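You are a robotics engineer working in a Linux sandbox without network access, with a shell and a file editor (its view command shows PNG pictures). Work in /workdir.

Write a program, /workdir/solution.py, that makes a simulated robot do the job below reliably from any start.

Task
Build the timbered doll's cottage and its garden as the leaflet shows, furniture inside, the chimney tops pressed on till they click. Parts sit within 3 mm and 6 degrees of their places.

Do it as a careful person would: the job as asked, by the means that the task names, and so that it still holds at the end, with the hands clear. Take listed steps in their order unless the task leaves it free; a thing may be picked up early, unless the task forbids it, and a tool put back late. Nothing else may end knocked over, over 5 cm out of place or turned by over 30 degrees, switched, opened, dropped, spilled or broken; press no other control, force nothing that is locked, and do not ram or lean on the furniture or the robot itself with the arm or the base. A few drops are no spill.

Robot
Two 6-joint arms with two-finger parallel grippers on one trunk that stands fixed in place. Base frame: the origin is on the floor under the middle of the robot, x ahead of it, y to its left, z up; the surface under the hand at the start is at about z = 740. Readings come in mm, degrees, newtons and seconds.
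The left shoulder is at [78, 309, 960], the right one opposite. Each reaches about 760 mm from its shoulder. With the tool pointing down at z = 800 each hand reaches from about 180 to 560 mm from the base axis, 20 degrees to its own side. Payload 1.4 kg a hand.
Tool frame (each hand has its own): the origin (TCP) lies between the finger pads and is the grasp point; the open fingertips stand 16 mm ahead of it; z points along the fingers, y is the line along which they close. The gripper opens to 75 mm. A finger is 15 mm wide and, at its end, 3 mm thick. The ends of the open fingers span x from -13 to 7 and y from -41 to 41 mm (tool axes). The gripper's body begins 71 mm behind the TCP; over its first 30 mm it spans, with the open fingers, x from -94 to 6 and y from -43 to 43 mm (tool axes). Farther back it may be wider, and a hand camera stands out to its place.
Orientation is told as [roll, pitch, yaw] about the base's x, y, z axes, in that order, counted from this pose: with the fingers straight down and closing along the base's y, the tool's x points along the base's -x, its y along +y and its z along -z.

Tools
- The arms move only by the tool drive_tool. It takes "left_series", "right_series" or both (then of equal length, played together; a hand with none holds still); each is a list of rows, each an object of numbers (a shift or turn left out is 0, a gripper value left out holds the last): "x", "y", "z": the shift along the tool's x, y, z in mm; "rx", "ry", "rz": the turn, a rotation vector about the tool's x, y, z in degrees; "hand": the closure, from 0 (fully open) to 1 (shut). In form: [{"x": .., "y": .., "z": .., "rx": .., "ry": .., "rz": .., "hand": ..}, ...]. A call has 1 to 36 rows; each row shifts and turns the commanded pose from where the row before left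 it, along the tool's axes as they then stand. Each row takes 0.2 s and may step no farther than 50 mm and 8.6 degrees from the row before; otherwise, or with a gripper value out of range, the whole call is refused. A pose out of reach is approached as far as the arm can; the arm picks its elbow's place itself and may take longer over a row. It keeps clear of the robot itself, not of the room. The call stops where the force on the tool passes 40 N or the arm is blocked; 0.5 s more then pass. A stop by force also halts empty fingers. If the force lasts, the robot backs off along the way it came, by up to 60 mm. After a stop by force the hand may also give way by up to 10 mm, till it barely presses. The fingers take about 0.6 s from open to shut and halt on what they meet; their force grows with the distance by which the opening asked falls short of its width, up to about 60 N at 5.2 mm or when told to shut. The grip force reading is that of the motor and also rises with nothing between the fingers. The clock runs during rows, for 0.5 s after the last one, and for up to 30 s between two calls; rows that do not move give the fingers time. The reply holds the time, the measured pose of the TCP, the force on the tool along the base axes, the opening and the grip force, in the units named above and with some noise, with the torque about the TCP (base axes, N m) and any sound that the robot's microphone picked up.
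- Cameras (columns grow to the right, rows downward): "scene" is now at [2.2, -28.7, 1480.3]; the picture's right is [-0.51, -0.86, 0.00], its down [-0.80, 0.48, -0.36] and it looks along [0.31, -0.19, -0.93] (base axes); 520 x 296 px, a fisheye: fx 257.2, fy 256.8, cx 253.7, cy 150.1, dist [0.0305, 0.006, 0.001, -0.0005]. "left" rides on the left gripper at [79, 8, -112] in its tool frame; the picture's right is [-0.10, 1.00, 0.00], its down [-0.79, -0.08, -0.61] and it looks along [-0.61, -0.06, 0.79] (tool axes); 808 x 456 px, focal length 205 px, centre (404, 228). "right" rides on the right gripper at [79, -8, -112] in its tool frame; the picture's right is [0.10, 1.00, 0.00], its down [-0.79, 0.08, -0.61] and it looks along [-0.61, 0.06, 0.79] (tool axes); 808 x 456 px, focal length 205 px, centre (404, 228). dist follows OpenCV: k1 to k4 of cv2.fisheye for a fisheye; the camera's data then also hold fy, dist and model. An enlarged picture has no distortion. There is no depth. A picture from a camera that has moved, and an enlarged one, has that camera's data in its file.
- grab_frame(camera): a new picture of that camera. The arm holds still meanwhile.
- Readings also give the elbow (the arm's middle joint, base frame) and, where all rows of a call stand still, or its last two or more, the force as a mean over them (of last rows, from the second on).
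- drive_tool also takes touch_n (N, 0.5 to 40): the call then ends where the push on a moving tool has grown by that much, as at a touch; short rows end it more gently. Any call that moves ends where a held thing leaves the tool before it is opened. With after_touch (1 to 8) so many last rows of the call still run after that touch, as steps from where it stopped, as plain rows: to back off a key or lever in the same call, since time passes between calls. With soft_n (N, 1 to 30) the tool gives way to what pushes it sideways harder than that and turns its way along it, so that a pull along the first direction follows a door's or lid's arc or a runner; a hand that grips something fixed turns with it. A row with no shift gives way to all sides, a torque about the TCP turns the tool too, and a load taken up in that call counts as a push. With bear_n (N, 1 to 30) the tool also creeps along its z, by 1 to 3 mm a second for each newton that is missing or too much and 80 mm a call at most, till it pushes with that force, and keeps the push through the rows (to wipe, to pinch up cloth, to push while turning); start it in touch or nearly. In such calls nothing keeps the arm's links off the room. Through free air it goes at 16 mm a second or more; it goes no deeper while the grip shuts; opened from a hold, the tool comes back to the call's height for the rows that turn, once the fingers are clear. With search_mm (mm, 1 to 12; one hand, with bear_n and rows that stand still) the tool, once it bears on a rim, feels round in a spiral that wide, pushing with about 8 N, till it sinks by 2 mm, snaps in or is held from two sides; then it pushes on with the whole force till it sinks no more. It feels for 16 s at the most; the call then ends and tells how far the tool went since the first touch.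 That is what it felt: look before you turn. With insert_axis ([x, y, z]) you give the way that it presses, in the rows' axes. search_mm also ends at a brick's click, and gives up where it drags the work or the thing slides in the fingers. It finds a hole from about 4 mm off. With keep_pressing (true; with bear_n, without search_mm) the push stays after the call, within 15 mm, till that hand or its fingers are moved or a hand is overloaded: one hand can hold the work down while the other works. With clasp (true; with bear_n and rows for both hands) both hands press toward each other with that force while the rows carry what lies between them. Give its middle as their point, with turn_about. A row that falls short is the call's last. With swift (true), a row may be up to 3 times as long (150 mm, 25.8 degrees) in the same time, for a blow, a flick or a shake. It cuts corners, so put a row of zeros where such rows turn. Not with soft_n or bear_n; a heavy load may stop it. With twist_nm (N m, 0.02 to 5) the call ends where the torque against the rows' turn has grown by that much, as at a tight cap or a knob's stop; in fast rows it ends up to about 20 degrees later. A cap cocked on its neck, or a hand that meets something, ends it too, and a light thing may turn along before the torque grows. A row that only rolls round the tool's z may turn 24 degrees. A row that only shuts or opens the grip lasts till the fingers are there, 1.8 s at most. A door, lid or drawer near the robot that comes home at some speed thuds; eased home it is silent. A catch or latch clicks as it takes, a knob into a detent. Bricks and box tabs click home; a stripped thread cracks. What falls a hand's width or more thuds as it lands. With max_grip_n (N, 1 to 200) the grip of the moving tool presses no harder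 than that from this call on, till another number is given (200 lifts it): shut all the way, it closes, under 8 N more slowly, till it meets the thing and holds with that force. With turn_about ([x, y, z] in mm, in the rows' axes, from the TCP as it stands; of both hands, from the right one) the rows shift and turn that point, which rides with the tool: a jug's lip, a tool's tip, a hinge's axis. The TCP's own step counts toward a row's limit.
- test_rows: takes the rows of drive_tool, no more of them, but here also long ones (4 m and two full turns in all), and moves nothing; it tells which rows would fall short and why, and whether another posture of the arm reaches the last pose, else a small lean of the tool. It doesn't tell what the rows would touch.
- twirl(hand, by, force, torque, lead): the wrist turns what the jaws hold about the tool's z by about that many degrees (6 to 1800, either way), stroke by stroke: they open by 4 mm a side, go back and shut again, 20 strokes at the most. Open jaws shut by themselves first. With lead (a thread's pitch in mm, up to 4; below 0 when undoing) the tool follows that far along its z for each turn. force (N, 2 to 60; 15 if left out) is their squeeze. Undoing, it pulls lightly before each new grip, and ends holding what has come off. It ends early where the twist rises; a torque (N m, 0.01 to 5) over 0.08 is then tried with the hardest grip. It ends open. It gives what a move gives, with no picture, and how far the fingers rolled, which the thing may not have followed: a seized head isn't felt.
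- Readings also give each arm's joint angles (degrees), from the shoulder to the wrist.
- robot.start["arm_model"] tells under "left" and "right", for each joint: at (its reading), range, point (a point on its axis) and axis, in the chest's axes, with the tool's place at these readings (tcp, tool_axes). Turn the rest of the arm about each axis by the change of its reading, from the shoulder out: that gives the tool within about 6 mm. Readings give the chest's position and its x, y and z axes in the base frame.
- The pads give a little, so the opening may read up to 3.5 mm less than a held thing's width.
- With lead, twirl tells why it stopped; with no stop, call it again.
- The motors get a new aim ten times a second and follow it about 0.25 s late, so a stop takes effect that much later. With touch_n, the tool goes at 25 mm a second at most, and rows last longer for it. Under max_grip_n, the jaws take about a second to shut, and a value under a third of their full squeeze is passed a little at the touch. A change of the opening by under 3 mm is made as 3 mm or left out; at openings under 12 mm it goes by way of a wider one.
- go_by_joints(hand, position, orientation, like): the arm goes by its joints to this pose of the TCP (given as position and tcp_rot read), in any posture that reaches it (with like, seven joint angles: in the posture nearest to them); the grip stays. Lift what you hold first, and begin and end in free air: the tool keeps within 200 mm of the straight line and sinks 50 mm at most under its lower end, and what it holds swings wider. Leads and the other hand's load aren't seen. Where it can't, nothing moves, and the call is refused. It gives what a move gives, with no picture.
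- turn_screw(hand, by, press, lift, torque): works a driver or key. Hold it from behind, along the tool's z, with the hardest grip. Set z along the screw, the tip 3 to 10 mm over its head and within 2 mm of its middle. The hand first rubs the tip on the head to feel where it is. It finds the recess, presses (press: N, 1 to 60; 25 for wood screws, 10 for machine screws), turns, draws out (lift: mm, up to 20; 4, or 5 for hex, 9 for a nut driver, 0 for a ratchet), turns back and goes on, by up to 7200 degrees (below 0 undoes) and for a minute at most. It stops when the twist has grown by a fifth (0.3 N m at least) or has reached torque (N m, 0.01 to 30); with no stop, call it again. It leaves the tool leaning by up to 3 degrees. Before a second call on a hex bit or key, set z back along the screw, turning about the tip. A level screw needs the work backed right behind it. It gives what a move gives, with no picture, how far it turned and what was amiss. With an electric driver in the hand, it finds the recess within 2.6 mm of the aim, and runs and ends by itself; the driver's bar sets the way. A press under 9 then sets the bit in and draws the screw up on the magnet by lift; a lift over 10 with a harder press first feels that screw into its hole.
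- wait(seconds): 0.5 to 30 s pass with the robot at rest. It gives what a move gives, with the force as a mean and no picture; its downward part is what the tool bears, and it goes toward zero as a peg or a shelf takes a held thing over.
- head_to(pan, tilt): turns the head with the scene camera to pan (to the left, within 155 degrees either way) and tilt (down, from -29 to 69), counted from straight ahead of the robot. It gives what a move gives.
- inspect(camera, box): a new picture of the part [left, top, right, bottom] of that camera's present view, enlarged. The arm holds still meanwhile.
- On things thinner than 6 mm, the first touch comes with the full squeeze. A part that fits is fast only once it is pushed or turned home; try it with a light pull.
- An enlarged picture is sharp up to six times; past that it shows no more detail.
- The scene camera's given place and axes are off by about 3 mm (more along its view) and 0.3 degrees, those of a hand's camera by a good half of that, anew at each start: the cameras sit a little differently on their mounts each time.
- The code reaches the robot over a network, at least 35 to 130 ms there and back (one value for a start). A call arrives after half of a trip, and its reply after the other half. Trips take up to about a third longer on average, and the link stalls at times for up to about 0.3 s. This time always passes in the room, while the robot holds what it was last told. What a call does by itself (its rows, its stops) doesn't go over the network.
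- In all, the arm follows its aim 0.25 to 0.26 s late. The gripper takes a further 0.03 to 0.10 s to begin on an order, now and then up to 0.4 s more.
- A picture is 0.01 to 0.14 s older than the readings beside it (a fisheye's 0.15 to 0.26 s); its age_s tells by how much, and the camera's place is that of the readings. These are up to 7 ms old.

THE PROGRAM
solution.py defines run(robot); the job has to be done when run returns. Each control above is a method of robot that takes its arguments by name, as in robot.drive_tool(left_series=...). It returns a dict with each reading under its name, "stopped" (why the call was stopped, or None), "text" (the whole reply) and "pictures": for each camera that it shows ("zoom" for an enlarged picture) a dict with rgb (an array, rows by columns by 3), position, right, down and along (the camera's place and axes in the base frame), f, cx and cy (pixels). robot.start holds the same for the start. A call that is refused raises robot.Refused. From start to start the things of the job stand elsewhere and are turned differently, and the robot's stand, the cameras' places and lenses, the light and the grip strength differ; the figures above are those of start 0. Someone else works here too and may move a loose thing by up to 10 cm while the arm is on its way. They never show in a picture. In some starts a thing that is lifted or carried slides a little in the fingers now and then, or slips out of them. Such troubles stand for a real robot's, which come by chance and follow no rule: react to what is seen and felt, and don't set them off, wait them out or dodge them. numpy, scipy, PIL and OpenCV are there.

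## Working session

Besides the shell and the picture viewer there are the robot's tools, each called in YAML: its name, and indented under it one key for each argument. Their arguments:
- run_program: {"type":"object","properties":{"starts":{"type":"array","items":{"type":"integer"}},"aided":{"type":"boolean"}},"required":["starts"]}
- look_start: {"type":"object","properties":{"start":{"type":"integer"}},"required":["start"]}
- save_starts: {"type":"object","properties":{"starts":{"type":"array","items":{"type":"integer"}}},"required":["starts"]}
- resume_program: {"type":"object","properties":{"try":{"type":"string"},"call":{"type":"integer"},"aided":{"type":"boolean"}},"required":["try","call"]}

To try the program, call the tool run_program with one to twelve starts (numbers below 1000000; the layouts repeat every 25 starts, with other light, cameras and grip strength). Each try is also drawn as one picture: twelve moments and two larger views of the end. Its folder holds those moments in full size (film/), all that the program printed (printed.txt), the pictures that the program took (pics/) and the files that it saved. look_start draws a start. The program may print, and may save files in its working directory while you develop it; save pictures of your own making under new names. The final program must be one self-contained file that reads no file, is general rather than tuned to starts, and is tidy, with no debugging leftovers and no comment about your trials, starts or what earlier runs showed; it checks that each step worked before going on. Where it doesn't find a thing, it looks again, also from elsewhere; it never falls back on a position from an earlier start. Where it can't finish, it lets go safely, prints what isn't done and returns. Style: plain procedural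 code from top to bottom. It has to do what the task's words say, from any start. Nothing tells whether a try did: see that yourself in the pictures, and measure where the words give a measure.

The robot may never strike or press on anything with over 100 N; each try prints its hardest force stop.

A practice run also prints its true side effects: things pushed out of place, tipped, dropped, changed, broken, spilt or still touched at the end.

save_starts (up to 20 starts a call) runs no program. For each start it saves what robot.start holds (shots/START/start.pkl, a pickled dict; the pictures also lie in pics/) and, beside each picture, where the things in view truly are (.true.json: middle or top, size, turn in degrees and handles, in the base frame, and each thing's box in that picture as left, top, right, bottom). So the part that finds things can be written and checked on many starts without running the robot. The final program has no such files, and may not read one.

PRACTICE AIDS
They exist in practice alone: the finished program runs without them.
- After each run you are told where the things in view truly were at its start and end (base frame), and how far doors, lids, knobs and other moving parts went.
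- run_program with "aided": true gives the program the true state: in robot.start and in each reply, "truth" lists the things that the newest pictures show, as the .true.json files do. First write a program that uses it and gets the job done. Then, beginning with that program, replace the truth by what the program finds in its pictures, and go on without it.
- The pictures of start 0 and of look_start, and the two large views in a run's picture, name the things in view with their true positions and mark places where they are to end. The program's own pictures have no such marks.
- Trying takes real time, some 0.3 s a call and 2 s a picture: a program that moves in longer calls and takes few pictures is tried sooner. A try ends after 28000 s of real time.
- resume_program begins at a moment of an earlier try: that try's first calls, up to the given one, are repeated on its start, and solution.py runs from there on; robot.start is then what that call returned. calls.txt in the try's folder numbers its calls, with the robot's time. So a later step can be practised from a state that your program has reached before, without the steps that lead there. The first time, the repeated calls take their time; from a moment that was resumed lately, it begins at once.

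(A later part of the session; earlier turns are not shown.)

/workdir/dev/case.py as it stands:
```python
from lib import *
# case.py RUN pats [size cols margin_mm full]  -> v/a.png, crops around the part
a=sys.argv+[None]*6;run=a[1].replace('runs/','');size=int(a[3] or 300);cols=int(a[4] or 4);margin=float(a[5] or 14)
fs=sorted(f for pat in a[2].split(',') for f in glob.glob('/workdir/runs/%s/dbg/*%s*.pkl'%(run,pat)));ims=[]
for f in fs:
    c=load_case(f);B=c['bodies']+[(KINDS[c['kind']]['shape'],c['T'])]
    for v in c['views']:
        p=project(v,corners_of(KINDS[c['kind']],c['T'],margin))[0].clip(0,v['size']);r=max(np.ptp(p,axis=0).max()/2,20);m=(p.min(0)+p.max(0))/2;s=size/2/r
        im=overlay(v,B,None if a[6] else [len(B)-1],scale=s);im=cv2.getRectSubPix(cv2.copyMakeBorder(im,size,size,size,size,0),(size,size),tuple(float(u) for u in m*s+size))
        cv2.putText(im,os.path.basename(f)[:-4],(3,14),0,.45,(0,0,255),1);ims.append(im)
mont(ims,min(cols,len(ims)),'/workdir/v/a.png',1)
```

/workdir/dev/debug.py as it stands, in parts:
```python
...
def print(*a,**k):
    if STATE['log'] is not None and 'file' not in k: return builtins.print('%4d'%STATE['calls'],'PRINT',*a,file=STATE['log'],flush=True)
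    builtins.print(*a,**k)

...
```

```bash
cd /workdir; cat > dev/t.py <<'E'
import glob,re,numpy as np
n=0;big=[]
firsts=[]
for f in sorted(glob.glob('runs/06[012]_start*/log.txt'))+sorted(glob.glob('runs/057_start*/log.txt')):
    prev=None;last=''
    for l in open(f):
        if ' take ' in l or 'pot press' in l or ' pass ' in l: last=l.strip()[:110]
        m=re.search(r'^ *(\d+) +close_on \[([^\]]*)\]',l)
        if m:
            e=np.array(m.group(2).split(),float);c=int(m.group(1))
            if prev is None or c!=prev+1:
                n+=1;firsts.append(np.linalg.norm(e))
                if np.linalg.norm(e)>4.5: print(f[5:18],c,e,last)
            prev=c
print(n,np.percentile(firsts,[50,75,90,97,99]))
E
python3 dev/t.py; grep -n "BACK_OFF =\|STAND_OFF =" src/*.py; grep -n -A14 '"fireplace"' src/b_kit.py | head -60
```

```text
060_start51/l 187 [ 2.98 -1.14  3.57] 179 stair take left w18.0 tilt 30 lean 0 skew 0 total 1.5 at [17. 27. 13.] then goal tilt 30 lean 0 cost 0.4 s
060_start51/l 256 [ 1.49 -4.27 -0.21] 249 fireplace take left w16.0 tilt 20 lean 0 skew 0 total 0.8 at [ -4. 371.   0.] then goal tilt 20 lean 0 cos
060_start51/l 359 [-0.45  5.28  1.05] 352 long wall take left w4.0 tilt 20 lean 0 skew 0 total 7.3 at [ 34. 232.   0.] then goal tilt 21 lean -6 cos
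060_start51/l 452 [-0.92 -4.56  0.05] 445 side wall take left w4.0 tilt 20 lean 0 skew 0 total 0.9 at [-18. 200.   0.] then goal tilt 20 lean 0 cost
060_start51/l 688 [ 4.24 -2.3   3.52] 681 cot take left w20.0 tilt 20 lean 0 skew 0 total 4.6 at [-217.  -71.   -1.] then goal tilt 20 lean 0 cost 1
060_start51/l 999 [-4.06 -1.51 -6.21] 992 pot take left w12.0 tilt 12 lean 0 skew 0 total 24.5 at [-269.  -45.   -3.] then table tilt 12 lean 0 cost
060_start51/l 1201 [ 1.66  1.41 -4.83] 1193 pot press [(np.float64(18.8), 'left', 50), (np.float64(19.0), 'left', 50), (np.float64(19.3), 'left', 90)
060_start51/l 1219 [3.38 2.02 2.65] 1212 pot press [(np.float64(20.0), 'left', 41), (np.float64(20.1), 'left', 31), (np.float64(20.1), 'right', 60
060_start51/l 1600 [-2.56 -1.88 -6.5 ] 1593 pot press [(np.float64(19.7), 'left', 49), (np.float64(19.7), 'left', 59), (np.float64(19.9), 'left', 59)
060_start56/l 619 [3.49 3.57 1.04] 611 cot take left w2.4 tilt 21 lean 0 skew 0 total 5.2 at [ 1. 32. 76.] then goal tilt 20 lean 0 cost 0.1 sunk
060_start56/l 944 [-3.03  3.77  1.  ] 937 pot press [(np.float64(16.7), 'right', 29), (np.float64(16.8), 'right', 30), (np.float64(16.8), 'right', 3
060_start56/l 1030 [-2.29  2.25 -3.91] 1022 pot press [(np.float64(14.5), 'right', 30), (np.float64(14.6), 'right', 30), (np.float64(14.8), 'right', 
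060_start62/l 275 [-0.42 -4.55 -0.85] 268 long wall take left w4.0 tilt 42 lean 15 skew 0 total 33.6 at [ 34. 232.   0.] then goal tilt 47 lean 27 c
060_start62/l 416 [-1.77 -4.06 -1.86] 409 side wall take left w4.0 tilt 30 lean 0 skew 3 total 5.7 at [-18. 200.   0.] then goal tilt 30 lean 0 cost
060_start62/l 524 [-0.15  4.36  1.96] 517 door take left w4.0 tilt 40 lean 0 skew -6 total 9.1 at [-18. 320.   0.] then goal tilt 40 lean 0 cost 3.1
060_start62/l 553 [-1.    4.76 -0.73] 546 door take left w4.0 tilt 30 lean 0 skew -6 total 9.4 at [-18. 321.   0.] then goal tilt 30 lean 0 cost 3.0
060_start62/l 582 [3.14 2.98 5.94] 575 door take left w4.0 tilt 50 lean 0 skew -3 total 9.6 at [-18. 320.   0.] then goal tilt 50 lean 0 cost 3.9
060_start62/l 735 [-0.99 -5.98  2.05] 728 long wall take left w4.0 tilt 25 lean -18 skew 0 total 35.4 at [ 34. 231.   0.] then goal tilt 33 lean -27
060_start62/l 811 [4.23 2.76 1.86] 804 loft take left w5.0 tilt 40 lean 0 skew 0 total 2.4 at [-202.  235.    0.] then goal tilt 40 lean 0 cost 1
060_start62/l 1174 [0.62 0.83 4.61] 1166 pot press [(np.float64(21.1), 'right', 50), (np.float64(21.3), 'right', 50), (np.float64(21.7), 'right', 
060_start62/l 1201 [ 2.67 -2.8   5.05] 1194 pot press [(np.float64(21.5), 'right', 50), (np.float64(21.6), 'right', 90), (np.float64(21.6), 'right', 
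060_start62/l 1222 [ 4.39 -0.25  3.31] 1214 pot press [(np.float64(20.3), 'right', 60), (np.float64(20.4), 'right', 60), (np.float64(20.6), 'right', 
060_start62/l 1491 [ 3.28 -1.95  2.59] 1484 tree take left w7.0 tilt 14 lean 0 skew 0 total 13.8 at [-219.   58.   19.] then table tilt 15 lean 0 cos
060_start62/l 1598 [1.13 5.43 2.53] 1590 fence take right w4.0 tilt 20 lean 0 skew 0 total 1.2 at [-156.  -55.    0.] then goal tilt 20 lean 0 cos
060_start64/l 1015 [-2.08 -5.2  -7.33] 1006 pot press [(np.float64(10.9), 'right', 10), (np.float64(11.0), 'right', 10), (np.float64(11.0), 'right', 
060_start66/l 141 [ 3.58 -0.41  2.7 ] 134 fireplace take left w16.0 tilt 30 lean 0 skew 0 total 1.3 at [-37. 365.   0.] then goal tilt 30 lean 0 cos
060_start66/l 295 [-0.83 -4.6  -0.33] 288 side wall take left w4.0 tilt 20 lean 0 skew 0 total 1.1 at [-18. 200.   0.] then goal tilt 20 lean 0 cost
060_start66/l 845 [ 2.66 -0.74  4.5 ] 838 pot press [(np.float64(20.2), 'right', 60), (np.float64(20.4), 'right', 60), (np.float64(20.4), 'right', 6
060_start66/l 1024 [2.52 2.18 6.91] 1017 pot press [(np.float64(20.6), 'right', 40), (np.float64(20.9), 'right', 80), (np.float64(20.9), 'right', 
060_start66/l 1070 [ 3.5 -2.6  1.3] 1063 barrel take right w21.2 tilt 10 lean 0 skew 0 total 2.7 at [-190.  -54.   -0.] then goal tilt 10 lean 0 c
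060_start68/l 424 [3.23 2.65 3.61] 416 window take right w4.0 tilt 30 lean 0 skew 0 total 1.3 at [-122.  182.    0.] then goal tilt 30 lean 0 cos
060_start68/l 463 [5.17 0.19 3.11] 455 loft take right w5.0 tilt 20 lean 0 skew 0 total 0.8 at [-202.  235.    0.] then goal tilt 20 lean 0 cost 
060_start68/l 703 [3.77 1.49 2.67] 696 roof take right w8.0 tilt 60 lean 0 skew 0 total 23.4 at [  40. -287.   -0.] then table tilt 60 lean 0 cos
060_start70/l 221 [-0.09 -1.99  4.59] 214 long wall take left w4.0 tilt 60 lean 0 skew 0 total 6.8 at [ 34. 232.   0.] then goal tilt 60 lean 0 cost
060_start70/l 839 [ 0.72 -4.18 -2.13] 831 pot press [(np.float64(12.7), 'right', 20), (np.float64(12.7), 'right', 20), (np.float64(12.7), 'right', 2
060_start77/l 227 [-1.2  -5.46  0.21] 219 long wall take left w4.0 tilt 25 lean -15 skew 0 total 38.5 at [ 34. 232.   0.] then hand
060_start77/l 385 [ 3.27 -3.51  5.45] 378 door take left w4.0 tilt 50 lean 0 skew 3 total 14.0 at [-18. 320.   0.] then goal tilt 51 lean 9 cost 7.6
060_start77/l 907 [0.42 4.53 0.19] 900 chimney take right w22.0 tilt 10 lean 0 skew 0 total 9.4 at [-245. -202.   -0.] then table tilt 10 lean 0 
060_start77/l 973 [-2.52 -4.79 -0.46] 966 pot take right w12.0 tilt 30 lean 0 skew 0 total 13.1 at [  55. -258.    6.] then goal tilt 60 lean 0 cost
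060_start77/l 998 [ 1.6  -4.75 -0.08] 991 pot take right w12.0 tilt 19 lean 0 skew 0 total 10.1 at [-216.  -52.    5.] then goal tilt 70 lean 0 cost
060_start77/l 1026 [2.55 1.34 5.15] 1018 pot press [(np.float64(18.7), 'right', 50), (np.float64(18.9), 'right', 50), (np.float64(19.2), 'right', 
060_start77/l 1065 [-2.61 -3.62 -3.21] 1058 pot take right w15.0 tilt 24 lean 0 skew 9 total 23.5 at [   2. -314.    6.] then table tilt 9 lean 0 cos
060_start77/l 1127 [ 2.52 -0.41  5.35] 1119 pot press [(np.float64(19.0), 'right', 40), (np.float64(19.0), 'right', 40), (np.float64(19.1), 'right', 
060_start82/l 180 [2.66 3.31 2.2 ] 172 fireplace take right w16.0 tilt 30 lean 0 skew 0 total 1.0 at [-231.   95.   -0.] then goal tilt 30 lean 0
060_start82/l 393 [ 2.85 -1.36  4.67] 386 door take left w4.0 tilt 50 lean 0 skew 3 total 14.0 at [-18. 320.   0.] then goal tilt 51 lean 9 cost 7.5
060_start82/l 646 [ 4.32 -0.9   2.01] 639 cot take right w2.4 tilt 40 lean 0 skew 0 total 7.7 at [ -88. -376.    0.] then goal tilt 40 lean 0 cost 1
060_start82/l 990 [ 4.09  5.12 -6.13] 983 pot take left w12.0 tilt 12 lean 0 skew 0 total 14.2 at [-153.  108.    6.] then goal tilt 101 lean 0 cost
060_start82/l 1143 [ 0.5  -4.34 -2.26] 1135 pot take right w12.0 tilt 28 lean 0 skew 0 total 9.7 at [-178.  145.    5.] then goal tilt 59 lean 0 cost
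060_start82/l 1379 [ 0.08 -4.69  1.63] 1372 tree take left w32.2 tilt 27 lean 0 skew 0 total 5.4 at [-175.  111.    3.] then goal tilt 50 lean 0 cost
060_start84/l 147 [ 3.14 -2.84  2.69] 140 stair take left w18.0 tilt 40 lean 0 skew 0 total 3.5 at [ 66. 342.   0.] then goal tilt 40 lean 0 cost 2.
060_start84/l 573 [-8.24  0.89 -8.75] 565 side wall take left w57.6 tilt 13 lean 0 skew 0 total 12.7 at [-234.  -53.    8.] then hand
060_start84/l 616 [2.13 3.27 2.37] 609 side wall take right w4.0 tilt 20 lean 0 skew 0 total 1.0 at [-205.  -23.   -0.] then goal tilt 20 lean 0 
060_start84/l 1255 [-1.02  3.48 -3.95] 1248 pot press [(np.float64(16.3), 'right', 30), (np.float64(16.3), 'right', 30), (np.float64(16.3), 'right', 
060_start87/l 188 [ 3.87 -2.01  1.15] 180 stair take right w42.0 tilt 10 lean 0 skew 0 total 26.5 at [-194.    4.    9.] then table tilt 10 lean 0 c
060_start87/l 217 [ 4.01  2.21 -0.86] 208 stair take left w6.0 tilt 40 lean 0 skew 0 total 10.9 at [-120. -131.    9.] then goal tilt 50 lean 0 cost
060_start87/l 239 [ 4.83  2.65 -0.61] 231 stair take left w6.0 tilt 40 lean 0 skew 0 total 12.3 at [-119. -131.    9.] then goal tilt 50 lean 0 cost
060_start87/l 260 [ 4.63  2.14 -0.45] 252 stair take left w6.0 tilt 40 lean 0 skew 0 total 13.8 at [-119. -131.    9.] then goal tilt 50 lean 0 cost
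060_start87/l 348 [6.17 1.55 1.65] 340 stair take left w6.0 tilt 40 lean 0 skew 0 total 6.4 at [-183. -170.   -0.] then goal tilt 40 lean 0 cost 
060_start87/l 537 [ 2.22 -4.91  2.64] 530 long wall take left w4.0 tilt 27 lean -18 skew 0 total 35.5 at [ 34. 232.   0.] then goal tilt 33 lean -27
060_start87/l 799 [-1.3   4.51 -1.79] 792 door take left w4.0 tilt 30 lean 0 skew -6 total 10.2 at [-18. 320.   0.] then goal tilt 30 lean 0 cost 2.
060_start87/l 829 [0.82 2.64 3.79] 821 door take left w4.0 tilt 50 lean 0 skew -3 total 10.2 at [-18. 320.   0.] then goal tilt 50 lean 0 cost 4.
060_start87/l 1174 [ 1.   -5.58  0.27] 1167 roof take right w8.0 tilt 67 lean 0 skew 0 total 9.1 at [   3. -358.   -0.] then goal tilt 70 lean 0 cost
060_start87/l 1422 [ 1.6  -2.08  4.59] 1402 roof take right w20.0 tilt 30 lean 0 skew 0 total 6.3 at [-180. -336.   81.] then goal tilt 60 lean 0 cos
060_start87/l 1618 [-0.    0.85  4.58] 1610 pot press [(np.float64(21.3), 'right', 50), (np.float64(21.3), 'right', 50), (np.float64(21.5), 'right', 
060_start87/l 1643 [4.08 0.59 2.89] 1636 pot press [(np.float64(21.0), 'right', 80), (np.float64(21.1), 'right', 80), (np.float64(21.3), 'right', 
060_start87/l 1724 [-0.29  3.19  3.63] 1717 pot press [(np.float64(21.6), 'right', 60), (np.float64(21.7), 'right', 60), (np.float64(22.2), 'right', 
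060_start87/l 1860 [ 5.02 -3.39  2.5 ] 1853 tree take left w32.2 tilt 36 lean 0 skew 0 total 4.8 at [-140.  247.    3.] then goal tilt 40 lean 0 cost
060_start87/l 1939 [0.25 5.   2.67] 1931 fence take right w4.0 tilt 20 lean 0 skew 0 total 1.2 at [-156.  -55.    0.] then goal tilt 20 lean 0 cos
061_start100/ 721 [4.36 1.26 1.74] 713 cot take right w2.4 tilt 41 lean 0 skew 0 total 7.8 at [-199. -125.   -0.] then goal tilt 40 lean 0 cost 1
061_start100/ 950 [-1.64  4.05  1.14] 943 pot take right w12.0 tilt 10 lean 0 skew 0 total 10.8 at [-226.  -12.    6.] then goal tilt 80 lean 0 cost
061_start100/ 994 [-1.18 -0.59  5.27] 987 pot press [(np.float64(19.4), 'right', 40), (np.float64(19.5), 'right', 40), (np.float64(19.6), 'right', 4
061_start100/ 1093 [2.64 0.13 5.14] 1086 pot press [(np.float64(18.5), 'right', 50), (np.float64(18.7), 'right', 50), (np.float64(19.4), 'right', 
061_start101/ 237 [-2.07  3.76 -3.78] 230 long wall take left w4.0 tilt 20 lean 0 skew 0 total 8.2 at [ 34. 232.   0.] then goal tilt 23 lean 12 cos
061_start101/ 365 [-0.97  4.55 -0.2 ] 358 door take left w4.0 tilt 20 lean 0 skew 0 total 2.1 at [-18. 320.   0.] then goal tilt 20 lean 0 cost 0.6 
061_start101/ 920 [-1.03  2.59 -5.83] 913 pot press [(np.float64(17.6), 'left', 30), (np.float64(17.7), 'left', 30), (np.float64(17.7), 'left', 30),
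061_start101/ 1012 [ 3.53 -1.74  3.4 ] 1005 pot press [(np.float64(19.9), 'left', 40), (np.float64(20.0), 'left', 40), (np.float64(20.1), 'left', 60)
061_start102/ 373 [-1.53  0.95 -4.8 ] 366 side wall take left w4.0 tilt 50 lean 0 skew 0 total 4.5 at [-18. 200.   0.] then goal tilt 50 lean 0 cost
061_start102/ 901 [2.64 3.63 1.51] 894 pot take right w15.0 tilt 39 lean 0 skew 0 total 18.4 at [  55. -258.    6.] then table tilt 6 lean 0 cost
061_start102/ 1002 [ 0.44 -5.81  0.43] 995 pot take right w15.0 tilt 23 lean 0 skew 9 total 23.5 at [   3. -314.    5.] then table tilt 9 lean 0 cost
061_start102/ 1113 [ 2.43 -1.23  3.67] 1106 pot press [(np.float64(18.9), 'right', 50), (np.float64(19.1), 'right', 50), (np.float64(19.6), 'right', 
061_start102/ 1389 [ 2.94 -3.94  4.68] 1381 pot press [(np.float64(20.7), 'right', 40), (np.float64(20.9), 'right', 90), (np.float64(21.0), 'right', 
061_start103/ 166 [4.12 1.11 3.49] 159 fireplace take left w16.0 tilt 20 lean 0 skew 0 total 0.7 at [ 19. 387.   0.] then goal tilt 20 lean 0 cos
061_start103/ 340 [0.27 5.02 2.17] 333 door take left w4.0 tilt 10 lean 0 skew 0 total 1.8 at [-18. 320.   0.] then goal tilt 10 lean 0 cost 0.5 
061_start103/ 872 [-2.85  3.9  -0.09] 865 pot take right w12.0 tilt 19 lean 0 skew 0 total 10.1 at [-217. -138.    6.] then goal tilt 70 lean 0 cost
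061_start105/ 90 [ 5.05 -2.51  3.26] 83 stair take left w18.0 tilt 20 lean 0 skew 0 total 1.1 at [ 19. 356.   0.] then goal tilt 20 lean 0 cost 0.3
061_start105/ 646 [0.42 4.55 0.13] 639 roof take right w8.0 tilt 10 lean 0 skew 0 total 0.8 at [   5. -250.   -0.] then goal tilt 10 lean 0 cost 
061_start107/ 1175 [ 2.17 -0.    5.71] 1167 door take left w4.0 tilt 50 lean 0 skew 3 total 14.0 at [-18. 320.   0.] then goal tilt 51 lean 9 cost 7.
061_start110/ 477 [3.32 1.32 3.88] 469 loft take right w5.0 tilt 30 lean 0 skew 0 total 1.4 at [-202.  235.   -0.] then goal tilt 30 lean 0 cost 
061_start110/ 1048 [ 3.45 -3.28  2.11] 1041 tree take left w32.2 tilt 19 lean 0 skew 0 total 8.5 at [-184.   78.    4.] then goal tilt 60 lean 0 cost
061_start112/ 409 [-2.91 -1.5  -4.29] 402 side wall take left w4.0 tilt 50 lean 0 skew 0 total 5.0 at [-70. 200.   0.] then goal tilt 50 lean 0 cost
061_start112/ 552 [-0.7   4.53  0.64] 545 window take left w4.0 tilt 50 lean 0 skew 0 total 7.5 at [-70. 320.   0.] then goal tilt 50 lean 0 cost 4.
061_start112/ 1229 [ 4.95 -2.17  1.8 ] 1222 pot take left w12.0 tilt 13 lean 0 skew 0 total 14.5 at [-190.  -35.    6.] then goal tilt 100 lean 0 cos
061_start112/ 1404 [2.22 1.11 4.26] 1397 pot press [(np.float64(21.4), 'right', 60), (np.float64(21.6), 'right', 60), (np.float64(21.6), 'right', 
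061_start116/ 705 [-0.31  4.89  4.26] 697 roof take right w8.0 tilt 50 lean 0 skew 0 total 4.3 at [   6. -250.   -0.] then goal tilt 50 lean 0 cost 
061_start116/ 763 [ 4.52 -1.06  2.43] 756 chimney take right w34.0 tilt 30 lean 0 skew 0 total 2.5 at [-138. -313.   -0.] then goal tilt 30 lean 0 c
061_start116/ 847 [ 2.61 -0.57  4.15] 840 pot press [(np.float64(17.8), 'right', 41), (np.float64(17.9), 'right', 41), (np.float64(17.9), 'right', 4
061_start116/ 947 [ 3.42 -2.02  3.5 ] 940 pot press [(np.float64(18.9), 'right', 30), (np.float64(19.0), 'right', 40), (np.float64(19.0), 'right', 3
061_start116/ 987 [ 4.01 -3.75  1.57] 980 barrel take right w21.2 tilt 10 lean 0 skew 0 total 2.7 at [-190.  -54.   -0.] then goal tilt 10 lean 0 co
061_start118/ 189 [4.14 1.91 2.07] 181 fireplace take right w16.0 tilt 40 lean 0 skew 0 total 2.8 at [-181.  340.    1.] then goal tilt 40 lean 0
061_start118/ 240 [ 1.8  -0.58  6.14] 233 long wall take left w4.0 tilt 60 lean 0 skew 0 total 15.5 at [ 34. 232.   0.] then goal tilt 61 lean 15 co
061_start118/ 462 [5.12 1.77 4.87] 455 window take right w4.0 tilt 30 lean 0 skew 0 total 1.3 at [-122.  182.    0.] then goal tilt 30 lean 0 cos
062_start125/ 254 [3.63 2.11 2.79] 247 long wall take left w4.0 tilt 43 lean 18 skew 0 total 47.9 at [ 34. 232.   0.] then hand
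062_start127/ 186 [0.29 4.67 2.26] 179 fireplace take left w24.0 tilt 30 lean 0 skew 0 total 8.7 at [ 60. 326.   0.] then table tilt 30 lean 0 co
062_start127/ 436 [ 2.62 -1.28  5.49] 429 door take left w4.0 tilt 50 lean 0 skew 3 total 14.0 at [-18. 320.   0.] then goal tilt 51 lean 9 cost 7.5
062_start132/ 265 [-1.02 -0.22 -4.89] 234 long wall take left w4.0 tilt 42 lean 15 skew 0 total 40.6 at [ 34. 232.   0.] then hand
062_start132/ 375 [-2.39  1.4  -4.04] 368 side wall take left w4.0 tilt 50 lean 0 skew 0 total 4.5 at [-18. 200.   0.] then goal tilt 50 lean 0 cost
062_start137/ 462 [-1.95  3.61 -2.44] 455 door take left w4.0 tilt 30 lean 0 skew -6 total 9.6 at [-18. 320.   0.] then goal tilt 30 lean 0 cost 3.3
062_start150/ 136 [-0.69 -3.8  -3.68] 128 stair take right w6.0 tilt 40 lean 0 skew 0 total 7.1 at [-200.  115.   -0.] then goal tilt 40 lean 0 cost
062_start150/ 206 [4.36 1.97 3.84] 198 fireplace take right w16.0 tilt 30 lean 0 skew 0 total 1.1 at [-234.  126.   -0.] then goal tilt 30 lean 0
062_start152/ 159 [-2.04  3.53  2.68] 152 fireplace take left w24.0 tilt 30 lean 0 skew 0 total 8.7 at [ 60. 326.   0.] then table tilt 30 lean 0 co
062_start152/ 188 [4.36 3.36 3.1 ] 181 fireplace take right w16.0 tilt 30 lean 0 skew 0 total 1.0 at [-195.  -12.   -0.] then goal tilt 30 lean 0
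062_start152/ 416 [-3.47 -0.21 -6.19] 409 door take left w4.0 tilt 50 lean 0 skew 3 total 14.1 at [-18. 320.   0.] then goal tilt 51 lean 9 cost 7.6
062_start157/ 172 [-21.    -5.43 -14.12] 164 fireplace take right w16.0 tilt 30 lean 0 skew 0 total 1.0 at [-231.   96.   -0.] then goal tilt 30 lean 0
062_start162/ 149 [-0.16 -4.65 -3.86] 142 stair take left w42.0 tilt 45 lean 0 skew -6 total 26.3 at [ 72. 335.   0.] then hand
062_start162/ 198 [0.25 4.86 2.56] 191 stair take left w6.0 tilt 38 lean 0 skew 0 total 20.7 at [ 96. 374.   0.] then table tilt 40 lean 0 cost 0
062_start162/ 230 [ 2.56  4.47 -5.27] 222 stair take left w6.0 tilt 40 lean 0 skew 0 total 6.4 at [-202. -150.   -0.] then goal tilt 40 lean 0 cost 
062_start177/ 166 [0.44 4.18 2.29] 159 fireplace take left w24.0 tilt 30 lean 0 skew 0 total 8.7 at [ 60. 326.   0.] then table tilt 30 lean 0 co
062_start177/ 196 [4.91 3.9  2.63] 189 fireplace take right w16.0 tilt 30 lean 0 skew 0 total 1.0 at [-217.  -23.   -0.] then goal tilt 30 lean 0
062_start177/ 258 [3.2  1.16 5.11] 251 long wall take left w4.0 tilt 42 lean 15 skew 0 total 41.8 at [ 34. 232.   0.] then hand
057_start28/l 275 [-1.48 -4.89 -0.31] 268 side wall take left w4.0 tilt 10 lean 0 skew 0 total 0.6 at [-18. 200.   0.] then goal tilt 10 lean 0 cost
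057_start28/l 639 [ 2.02 -4.13  1.4 ] 632 roof take right w10.0 tilt 30 lean 0 skew 0 total 9.1 at [ -21. -513.   -9.] then goal tilt 30 lean 0 cost
057_start28/l 903 [-1.47 -3.97  2.04] 895 pot press [(np.float64(15.7), 'left', 30), (np.float64(15.7), 'left', 40), (np.float64(15.8), 'left', 40),
057_start45/l 221 [ 0.93 -2.85  4.61] 214 long wall take left w4.0 tilt 60 lean 0 skew 0 total 6.8 at [ 34. 232.   0.] then goal tilt 60 lean 0 cost
057_start46/l 143 [3.3  3.94 2.78] 136 fireplace take left w16.0 tilt 50 lean 0 skew 0 total 4.5 at [ 47. 354.   0.] then goal tilt 50 lean 0 cos
057_start46/l 347 [-0.89 -4.57 -0.6 ] 340 door take left w4.0 tilt 40 lean 0 skew 0 total 5.8 at [-18. 320.   0.] then goal tilt 40 lean 0 cost 3.5 
057_start46/l 837 [1.09 5.52 3.97] 829 pot press [(np.float64(17.9), 'right', 30), (np.float64(18.0), 'right', 30), (np.float64(18.0), 'right', 3
057_start47/l 469 [-4.17 -2.91 -0.25] 462 cot take left w2.4 tilt 20 lean 0 skew 0 total 5.3 at [-209.  111.   -0.] then goal tilt 20 lean 0 cost 0.
057_start47/l 848 [2.4  3.34 2.08] 840 pot take right w12.0 tilt 18 lean 0 skew 0 total 8.8 at [-171.  150.    5.] then goal tilt 70 lean 0 cost 
057_start48/l 138 [5.3  0.11 3.8 ] 130 fireplace take right w16.0 tilt 30 lean 0 skew 0 total 1.1 at [-192.  104.    0.] then goal tilt 30 lean 0
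057_start48/l 614 [2.51 4.11 2.28] 607 roof take right w8.0 tilt 30 lean 0 skew 0 total 18.6 at [  46. -322.   -0.] then table tilt 30 lean 0 cos
057_start48/l 640 [4.63 0.99 2.19] 633 roof take right w10.0 tilt 40 lean 0 skew 0 total 10.5 at [ -47. -510.   -9.] then goal tilt 40 lean 0 cos
057_start48/l 802 [1.03 0.9  5.78] 794 pot press [(np.float64(19.1), 'right', 40), (np.float64(19.2), 'right', 40), (np.float64(19.2), 'right', 4
057_start48/l 877 [0.26 3.54 5.23] 870 pot press [(np.float64(18.3), 'right', 50), (np.float64(18.5), 'right', 50), (np.float64(18.8), 'right', 4
057_start50/l 452 [-1.81 -3.56 -2.71] 445 door take left w4.0 tilt 50 lean 0 skew 9 total 18.7 at [-18. 320.   0.] then goal tilt 51 lean 12 cost 8.
057_start50/l 549 [ 2.4  -0.48  4.47] 542 door take left w4.0 tilt 50 lean 0 skew 0 total 11.1 at [-18. 319.  11.] then goal tilt 51 lean 12 cost 8.
057_start50/l 991 [ 6.63 -2.01  4.47] 982 cot take right w2.4 tilt 40 lean 0 skew 0 total 7.8 at [-193.  160.   -2.] then goal tilt 40 lean 0 cost 1
057_start50/l 1141 [4.13 4.7  2.65] 1133 roof take right w10.0 tilt 41 lean 0 skew 0 total 10.5 at [   6. -252.    1.] then goal tilt 40 lean 0 co
057_start50/l 1299 [1.52 3.83 5.25] 1291 pot press [(np.float64(17.5), 'right', 40), (np.float64(17.6), 'right', 40), (np.float64(17.7), 'right', 
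057_start50/l 1362 [2.49 2.32 4.92] 1355 pot press [(np.float64(19.7), 'right', 60), (np.float64(19.9), 'right', 60), (np.float64(19.9), 'right', 
057_start50/l 1388 [ 2.27 -0.45  5.51] 1381 pot press [(np.float64(19.8), 'right', 40), (np.float64(19.9), 'right', 40), (np.float64(20.5), 'right', 
057_start50/l 1457 [1.53 5.12 0.05] 1450 pot take right w12.0 tilt 28 lean 0 skew 0 total 8.5 at [-122. -274.    7.] then goal tilt 60 lean 0 cost
057_start50/l 1520 [ 6.62 -0.41 -0.62] 1511 pot take right w12.0 tilt 20 lean 0 skew 0 total 10.2 at [-205.  177.    5.] then goal tilt 70 lean 0 cos
057_start50/l 1549 [ 5.93 -0.38 -1.4 ] 1541 pot take right w12.0 tilt 20 lean 0 skew 0 total 10.9 at [-200.  174.    5.] then goal tilt 70 lean 0 cos
057_start50/l 1601 [0.68 1.61 4.19] 1593 pot press [(np.float64(19.2), 'right', 40), (np.float64(19.3), 'right', 40), (np.float64(19.4), 'right', 
057_start50/l 1633 [3.59 2.98 9.19] 1626 pot press [(np.float64(19.9), 'right', 50), (np.float64(20.4), 'right', 50), (np.float64(20.5), 'right', 
057_start52/l 112 [ 3.96 -1.36  2.03] 105 stair take left w6.0 tilt 50 lean 0 skew 0 total 7.8 at [-123.  323.    0.] then goal tilt 50 lean 0 cost 
057_start52/l 165 [-1.61  2.83  3.63] 158 fireplace take left w24.0 tilt 30 lean 0 skew 0 total 8.7 at [ 60. 326.   0.] then table tilt 30 lean 0 co
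057_start52/l 225 [ 0.88 -6.31  2.65] 217 long wall take left w4.0 tilt 25 lean -15 skew 0 total 38.7 at [ 34. 232.   0.] then hand
057_start52/l 448 [ 1.64 -3.25  5.91] 441 window take left w4.0 tilt 50 lean 0 skew 0 total 11.1 at [-70. 320.   0.] then goal tilt 51 lean 12 cost 
057_start57/l 253 [-0.17 -5.21  1.38] 245 long wall take left w4.0 tilt 25 lean -15 skew 0 total 36.6 at [ 34. 232.   0.] then hand
057_start57/l 819 [3.03 3.99 1.32] 812 pot take left w12.0 tilt 30 lean 0 skew 0 total 9.2 at [-171.  182.    6.] then goal tilt 60 lean 0 cost 4
057_start57/l 849 [2.64 0.55 3.79] 841 pot press [(np.float64(19.4), 'right', 41), (np.float64(19.5), 'right', 41), (np.float64(19.8), 'right', 6
057_start57/l 917 [1.86 3.56 5.23] 909 pot press [(np.float64(19.0), 'right', 39), (np.float64(19.1), 'right', 39), (np.float64(19.2), 'right', 3
057_start57/l 1076 [1.06 4.5  1.69] 1069 fence take right w4.0 tilt 20 lean 0 skew 0 total 1.2 at [-156.   55.    0.] then goal tilt 20 lean 0 cos
057_start60/l 488 [4.49 1.38 2.2 ] 480 loft take right w5.0 tilt 30 lean 0 skew 0 total 1.6 at [-202.  235.   -0.] then goal tilt 30 lean 0 cost 
057_start60/l 811 [-1.73  5.48  0.83] 804 pot press [(np.float64(16.6), 'right', 30), (np.float64(16.7), 'right', 30), (np.float64(16.7), 'right', 3
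057_start60/l 880 [ 4.19 -2.24  0.7 ] 872 pot take right w12.0 tilt 12 lean 0 skew 0 total 14.2 at [-183.   82.    6.] then goal tilt 89 lean 0 cost
057_start65/l 398 [-3.81 -2.05 -4.93] 391 door take left w4.0 tilt 40 lean 0 skew 0 total 4.6 at [-18. 320.   0.] then goal tilt 40 lean 0 cost 3.0 
057_start65/l 930 [0.97 2.55 4.98] 922 pot press [(np.float64(15.9), 'right', 30), (np.float64(15.9), 'right', 30), (np.float64(15.9), 'right', 3
057_start65/l 1126 [ 2.72 -3.91 -2.01] 1117 barrel take right w21.2 tilt 10 lean 0 skew 0 total 3.2 at [-157.  116.   -0.] then goal tilt 10 lean 0 c
1065 [2.53215323 3.82557185 5.00221321 6.36467026 7.26917461]
src/e_route.py:13:BACK_OFF, STAND_OFF = 35.0, 65.0  # how far a hand waits from a part that lies, and from one in the other hand
142:    "fireplace": kind([box(0, 0, 36, 16, 0, 22.5, BRICK), box(0, 0, 36.4, 16.4, 22.5, 26.3, OAK),
143-                       box(0, 0, 24, 16, 26.3, 46, BRICK), box(0, 0, 20, 16.2, 3.7, 19, SOOT)],
144-                      [(1, (-12, 12, -8, 8, 0, 46)), (0, (-12, 12, -8, 8, 26.3, 46)), (0, (-18, 18, -8, 8, 0, 26.3)),
145-                       (2, (-12, 12, -8, 8, 0, 46))]),
146-    "side wall": wall_kind(wall_solids(74, (-12, 12)), 74),
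147-    "long wall": wall_kind(wall_solids(134, (-48, -24, 0, 24, 48)), 134),
148-    "door": wall_kind(wall_solids(34, sill=False) + [painted(-11, 11, 0, 46.1, RED)], 34),
149-    "window": wall_kind(wall_solids(44) + [painted(-8.4, 8.4, 26.6, 43, GLASS)], 44),
150-    "loft": kind(loft_solids(), [(1, (-20, 20, -2.5, 2.5, 5, 29)), (0, (-20, 20, -2.5, 2.5, 5, 29)),
151-                                 (2, (-48, 48, -60, 60, 0, 5))], (0,)),
152-    "cot": kind([block(-10, 10, -18, 15.6, 0, 8, OAK), block(-10, 10, 15.6, 18, 0, 17, OAK),
153-                 block(-6.8, 6.8, 7.4, 14.7, 8, 11.5, WHITE), block(-9.4, 9.4, -17.3, 6, 8, 11.7, PINK)],
154-                [(0, (-10, 10, -18, 18, 0, 10)), (1, (-10, 10, -18, 18, 0, 8)), (1, (-10, 10, 15.6, 18, 10, 17)),
155-                 (2, (-9, 9, -17, 6, 0, 11.7))], (0,)),
156-    "gable": kind(gable_solids(), [(0, (-2, 2, -41, 41, 0, 49)), (1, (-2, 2, -30, 30, 0, 8)), (2, (-2, 2, -3, 3, 0, 49))]),
--
175:    ("stair", flat_pose(15, 28, LAWN_Z), 4), ("fireplace", flat_pose(0, -41, LAWN_Z), 4),
176-    ("long wall", flat_pose(40, 0, LAWN_Z), 58),
177-    ("side wall", flat_pose(0, -70, LAWN_Z, 90), 58), ("side wall", flat_pose(0, 70, LAWN_Z, 90), 58),
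178-    ("door", flat_pose(-40, 0, LAWN_Z), 58),
179-    ("window", flat_pose(-40, -45, LAWN_Z), 58), ("window", flat_pose(-40, 45, LAWN_Z), 58),
180-    ("loft", flat_pose(0, 0, POST_Z), 4),
181-    ("cot", flat_pose(0, 33, LOFT_Z), 3),
182-    ("gable", flat_pose(0, 70, LOFT_Z, 90), 8), ("gable", flat_pose(0, -70, LOFT_Z, 90), 8),
183-    ("roof", flat_pose(0, 0, ROOF_Z), 6),
184-    ("chimney", flat_pose(0, -48, STUB_Z), 8.6),
185-    ("pot", flat_pose(0, -38, CAP_Z), 7), ("pot", flat_pose(0, -58, CAP_Z), 7),
186-    ("barrel", flat_pose(-36, -103, LAWN_Z), 4), ("tree", flat_pose(-28, 106.2, LAWN_Z), 11.6),
187-    ("fence", flat_pose(-100, 52.1, LAWN_Z), 8), ("fence", flat_pose(-100, -52.1, LAWN_Z), 8),
188-]
189-# A stage cannot be begun before those below it are finished; the ground floor is stage 0.
```

```bash
cd /workdir; sed -n 1,135p src/e_route.py
```

```text
# ---------------------------------------------------------------------------
# Grips, and routes from where a part is to where it belongs
# ---------------------------------------------------------------------------

GROUND_CORNER, GROUND_SIZE = np.array([-400, -650]), np.array([600, 1300])  # of the height map, in cells of 1 mm
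MARGINS, MARGIN_COSTS = (1, 2, 4, 7), np.array([np.inf, 3.0, 1.2, 0.4, 0.0])
# Where the arm cannot reach otherwise, the pads meet a part at a slant: a lean, a skew about the upright, and their cost.
SQUARE, SLANTS = [(0, 0, 0)], sorted(range(-27, 28, 3), key=abs)[1:]
PUTTING_SLANTS = [(lean, 0, 2 + (lean / 8) ** 2) for lean in SLANTS]
TAKING_SLANTS = SQUARE + [(0, skew, 3 + (skew / 10) ** 2) for skew in SLANTS] + [(lean, 0, 7 + (lean / 6) ** 2) for lean in SLANTS]
BACK_OFF, STAND_OFF = 35.0, 65.0  # how far a hand waits from a part that lies, and from one in the other hand
TABLE_COST, HANDOVER_COST = 6.0, 8.0


def backed(tool, distance):
    return tool @ pose(-distance * Z)


def ground_under(bodies, ground):
    """A height map with bodies added."""
    ground = ground.copy()
    for form, T in bodies:
        corners = apply(T, form["points"])[:, :2] - GROUND_CORNER
        (x0, y0), (x1, y1) = np.clip([corners.min(0), corners.max(0) + 1], 0, GROUND_SIZE).astype(int)
        spots = np.mgrid[x0:x1, y0:y1, :1].reshape(3, -1).T + np.r_[GROUND_CORNER + 0.5, 0]
        tops = 1e5 * (1 - cast([(form, T)], 1e5 * Z, spots - 1e5 * Z)[0])
        ground[x0:x1, y0:y1] = np.maximum(ground[x0:x1, y0:y1], tops.reshape(x1 - x0, y1 - y0))
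    return ground


def ground_of(job, without=()):
    if "ground" not in job:
        job["ground"] = ground_under(fixed_bodies(job) + [(LEAFLET, np.eye(4)), (TRUNK, job["arms"]["left"]["kit"])],
                                     np.full(GROUND_SIZE, TABLE_Z, np.float32))
    return ground_under(part_bodies(job, list(without) + [part for part in job["parts"] if part["hand"]]), job["ground"])


def cells_of(points):
    """Where points lie in a flattened height map."""
    x, y = (np.clip(points[..., k] - GROUND_CORNER[k], 0, GROUND_SIZE[k] - 1).astype(np.int32) for k in (0, 1))
    return x * np.int32(GROUND_SIZE[1]) + y


def widened(ground):
    """The height map grown by each of the margins."""
    return [cv2.dilate(ground, cv2.getStructuringElement(cv2.MORPH_ELLIPSE, (2 * r + 1, 2 * r + 1))).ravel() + 0.7 * r - 0.4
            for r in MARGINS]


def spread_out(poses, points):
    """Points, alike or each pose's own, as all the poses place them."""
    poses = poses.astype(np.float32)
    return points.astype(np.float32) @ np.swapaxes(poses[..., :3, :3], -1, -2) + poses[..., None, :3, 3]


def hand_distance(points, width, slack):
    """How far points in the tool's frame are from a hand that closes to width from slack a side wider."""
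    x, y, z = points[..., 0], np.abs(points[..., 1]) - width / 2, points[..., 2]
    heights, rears, thicks = np.array(FINGER)[::-1].T
    finger = np.maximum.reduce([z - 16, x - FINGER_FRONT, 0.7 * (np.interp(z, heights, rears) - x),
                                y - slack - np.interp(z, heights, thicks), 5 * (0.9 - y)])
    palm = np.maximum.reduce([z + 56, np.abs(points[..., 1]) - 50, -102 - x, x - 108, np.minimum(x - 12, z + 96)])
    return np.minimum(finger, palm)


def grips_of(kind, finely=False):
    """All ways to take a kind of part: the tool's poses in its frame, the widths, the costs and the pads' middles."""
    if finely in kind["grips"]:
        return kind["grips"][finely]
    planes, grips, dice = kind["shape"]["planes"], [], np.random.default_rng(0)
    heights, rears, _ = np.array(FINGER)[::-1].T
    for rank, (axis, bounds) in enumerate(kind["faces"]):
        normal, extent = np.eye(3)[axis], np.ptp(bounds, axis=1)
        width, narrow = extent[axis], np.delete(extent, axis).min() < 14
        ticks = [[b.mean()] if k == axis else np.arange(b[0] + 0.75, b[1], 1.5) for k, b in enumerate(bounds)]
        face = np.stack(np.meshgrid(*ticks), -1).reshape(-1, 3)
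        for side in (1, -1):
            surface = face + side * normal * (width / 2 - 0.2)
            face = face[(surface @ planes[..., :3].transpose(0, 2, 1) + planes[:, None, :, 3]).max(2).min(0) < 0.8]
        pitch = np.clip(extent / 8, 3, 12)
        spots = np.unique(np.round((face - bounds.mean(1)) / pitch), axis=0) * pitch + bounds.mean(1)
        for angle in range(0, 360, 5 if finely else 10) if kind["turns"] or axis < 2 else (0,):
            for side in (1, -1):
                z = turn(normal, angle) @ np.roll(normal, 1)
                R = np.column_stack([np.cross(side * normal, z), side * normal, z])
                tips = np.concatenate([spots - ahead * z for ahead in ((9, 12, 14.5) if narrow else (9,))])
                x, _, depth = np.moveaxis((face - tips[:, None]) @ R, -1, 0)
                inset = np.minimum.reduce([16 - depth, depth + 17, FINGER_FRONT - x, 0.7 * (x - np.interp(depth, heights, rears))])
                weight = np.clip(inset / 4, 0, 1)
                keep = (weight.sum(1) > 1) & (depth.min(1) > -45)
                weight, tips, swallowed = weight[keep], tips[keep], -depth[keep].min(1)
                area = weight.sum(1)
                pad = weight @ face / area[:, None]
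                span = weight @ (face ** 2).sum(1) / area - (pad ** 2).sum(1)
                cost = (12 / (span + 1) + 8 / (area + 1) + np.linalg.norm((pad - kind["middle"])[:, :2], axis=1) / 18
                        + np.maximum(0, swallowed - 5) / 40)
                G = np.tile(pose(R=R), (len(tips), 1, 1))
                G[:, :3, 3] = tips
                room = hand_distance((kind["skin"] - tips[:, None]) @ R, width, 6).min(1, initial=9)
                cost = cost + np.clip((3 - room) / 1.5, 0, None) ** 2
                keep = np.flatnonzero((room > 0.9) & (cost < 14))
                most = 45 if finely else 7 if z[2] > 0.2 else 12 if rank and kind["turns"] else 45
                keep = keep[np.argsort(cost[keep] + dice.random(len(keep)))[:most]]
                grips.append((G[keep], np.full(len(keep), width), cost[keep], pad[keep]))
    kind["grips"][finely] = dict(zip(("G", "width", "cost", "pad"), (np.concatenate(column) for column in zip(*grips))))
    return kind["grips"][finely]


def variants(kind, T):
    """The poses that put a part where T does."""
    return np.array([T @ flat_pose(0, 0, 0, angle) for angle in kind["turns"] or range(0, 360, 15)])


def slanted(tools, pads, lean, skew):
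    """Tool poses turned about the pads, so that the line they close along is out of level, or swung round."""
    R = Rotation.from_rotvec(np.radians(lean * unit(np.cross(tools[:, :3, 1], Z)) + skew * Z)).as_matrix()
    tools = tools.copy()
    tools[:, :3, :3], tools[:, :3, 3] = R @ tools[:, :3, :3], pads + np.einsum("ijk,ik->ij", R, tools[:, :3, 3] - pads)
    return tools


def reach_costs(arm, tools, rise):
    """What speaks against tool poses for the arm itself, which also has to rise and back off from them."""
    cost = np.full(len(tools), np.inf)
    k = np.flatnonzero((tools[:, 2, 2] < 0.2) & (np.abs(tools[:, 2, 1]) < 0.55) & ((tools[:, 2] @ HAND_CORNERS.T).min(1) > TABLE_Z))
    cost[k] = (np.arccos(np.clip(-tools[k, 2, 2], -1, 1)) / 0.9) ** 2 + 4 * tools[k, 2, 1] ** 2
    for before, after in ((0, 0), (rise, 0), (0, -BACK_OFF)):
        cost[k] += rough_joints(arm, pose(before * Z) @ tools[k] @ pose(after * Z))[1] / 3
        k = k[np.isfinite(cost[k])]
    return cost


def trunk_room(aims, widths):
```

```bash
cd /workdir; ls runs/062_start157/dbg | grep -i "fire" | head -8; python3 dev/case.py 062_start157 "185*exam*,198*found*,204*exam*" 400 4 14 2>&1 | tail -3; sed -n 122,137p runs/062_start157/log.txt | cut -c1-200
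```

```text
0085_fireplace_found.pkl
0164_fireplace_examined.pkl
0170_fireplace_take.pkl
0185_fireplace_examined.pkl
0198_fireplace_found.pkl
0204_fireplace_examined.pkl
0285_fireplace_found.pkl
0291_fireplace_examined.pkl
 179    follow board 0.87 [-0.    0.04] 0.01 
 185        67 q 0.02 shown 1.81 found 0.78 [-224.52  112.55    8.16] [ 0.    1.   -0.01] 95
 185        -4498 q -1.64 shown 1.94 found 0.07 [-230.67   97.71    0.15] [-0.01  0.02  1.  ] 76
 185    examined fireplace 2 lost
 186    patch 462 [-182.74  124.84   -0.  ]
 187    patch 136 [-202.62  100.      0.  ]
 188        -57 q -0.12 shown 0.47 found 0.20 [-198.15  105.13    0.  ] [ 0. -0.  1.] -158
 188        -60 q -0.14 shown 0.47 found 0.15 [-180.17  126.61   19.79] [ 0.92 -0.38 -0.05] 139
 188        -140 q -0.21 shown 0.45 found 0.20 [-206.23   99.68   17.76] [ 1.   -0.    0.03] -120
 192    patch 256 [-99.34  55.34  13.5 ]
 197    patch 1751 [-205.22  116.98   -0.  ]
 198        872 q 0.79 shown 0.64 found 0.82 [-224.55  112.85    8.01] [-0.  1.  0.] 95
 198    found fireplace [-224.55  112.85    8.01] [-0.  1.  0.] 95
 204        865 q 0.30 shown 1.86 found 0.79 [-224.62  112.59    7.98] [ 0.  1. -0.] 95
 204        866 q 0.30 shown 1.86 found 0.75 [-224.61  112.59    7.96] [ 0.  1. -0.] 95
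 204    examined fireplace 2 lost
```

View /workdir/v/a.png

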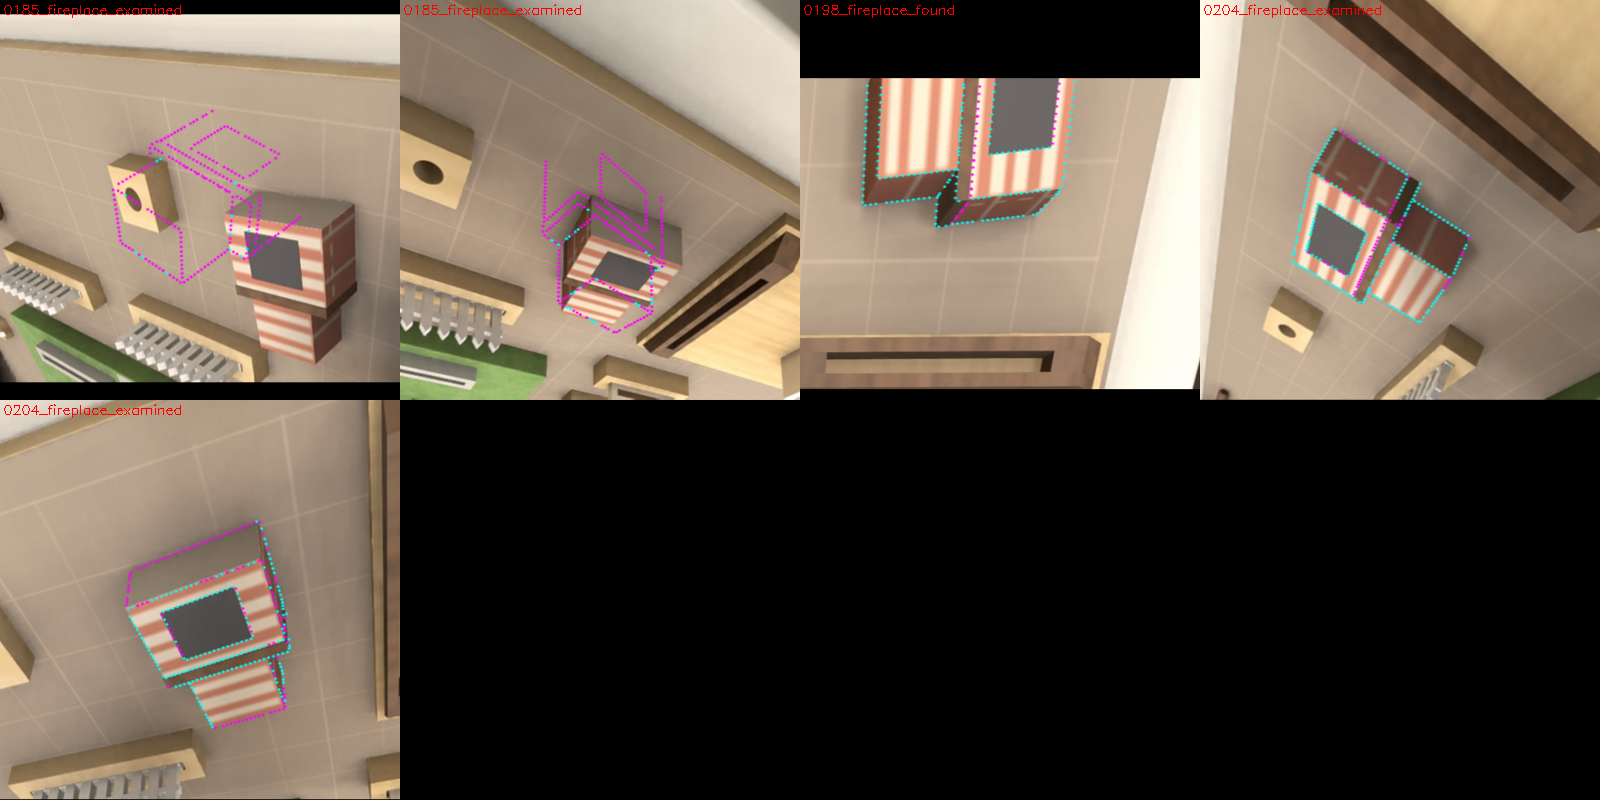

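```bash
cd /workdir; cat > dev/t.py <<'E'
import glob,re,numpy as np
for f in sorted(glob.glob('runs/06[012]_start*/log.txt'))+sorted(glob.glob('runs/05[27]_start*/log.txt')):
    if '157' in f: continue
    L=open(f).read().split('\n')
    for i,l in enumerate(L):
        m=re.search(r'^ *(\d+) +(-?\d+) q (-?[\d.]+) shown ([\d.]+) found ([\d.]+) (.*)',l)
        if m:
            q,sh,fo=map(float,m.group(3,4,5))
            if fo>0.66 and q<=0.5 and sh>0.5:
                nxt=next((x for x in L[i:] if ' q ' not in x),'')
                print(f[5:18],m.group(1),m.group(2),q,sh,fo,m.group(6)[:48],'|',nxt.strip()[:60])
E
python3 dev/t.py | cut -c1-170 | head -60
```

```text
060_start75/l 371 553 0.5 0.94 0.67 [ -93.36 -211.04    4.3 ] [-0.01  0.06  1.  ] 17 | 371    found gable [ -90.01 -211.25   -1.01] [ 0. -0.  1.] 1
060_start75/l 620 520 0.46 0.98 0.74 [ -91.1  -209.92   -0.23] [-0.    0.03  1.  ] -0 | 620    patch 702 [  48.99 -161.19    0.5 ]
060_start75/l 749 545 0.49 0.97 0.75 [ -91.3  -211.34   -0.99] [-0.  0.  1.] -2 | 749    patch 708 [  49.49 -163.09    0.37]
060_start75/l 751 295 0.46 0.62 0.83 [-143.46 -210.09   -0.99] [ 0. -0.  1.] 178 | 751    patch 366 [ -61.   -180.53    3.6 ]
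060_start75/l 1155 593 0.48 1.05 0.78 [ -91.34 -210.1    -0.35] [ 0.01 -0.03  1.  ] 17 | 1155    patch 722 [  49.35 -160.56    0.58]
060_start75/l 1304 616 0.5 1.06 0.86 [ -91.11 -210.38   -1.1 ] [ 0.01 -0.02  1.  ] 17 | 1304    patch 380 [ -60.84 -181.14    3.78]
060_start75/l 2096 477 0.39 1.08 0.91 [ -91.29 -209.46   -1.78] [-0.01  0.02  1.  ] -1 | 2096    patch 450 [ -62.74 -180.62    5.7 ]
060_start75/l 2259 567 0.46 1.05 0.87 [ -92.15 -208.43   -0.66] [ 0.   -0.02  1.  ] 17 | 2259    patch 419 [ -61.21 -180.01    3.53]
061_start112/ 1152 365 0.49 0.96 0.76 [-148.87 -400.45   -6.22] [-0.02 -0.03  1.  ] -1 | 1159    patch 1604 [-48.47 -17.35  13.51]
```

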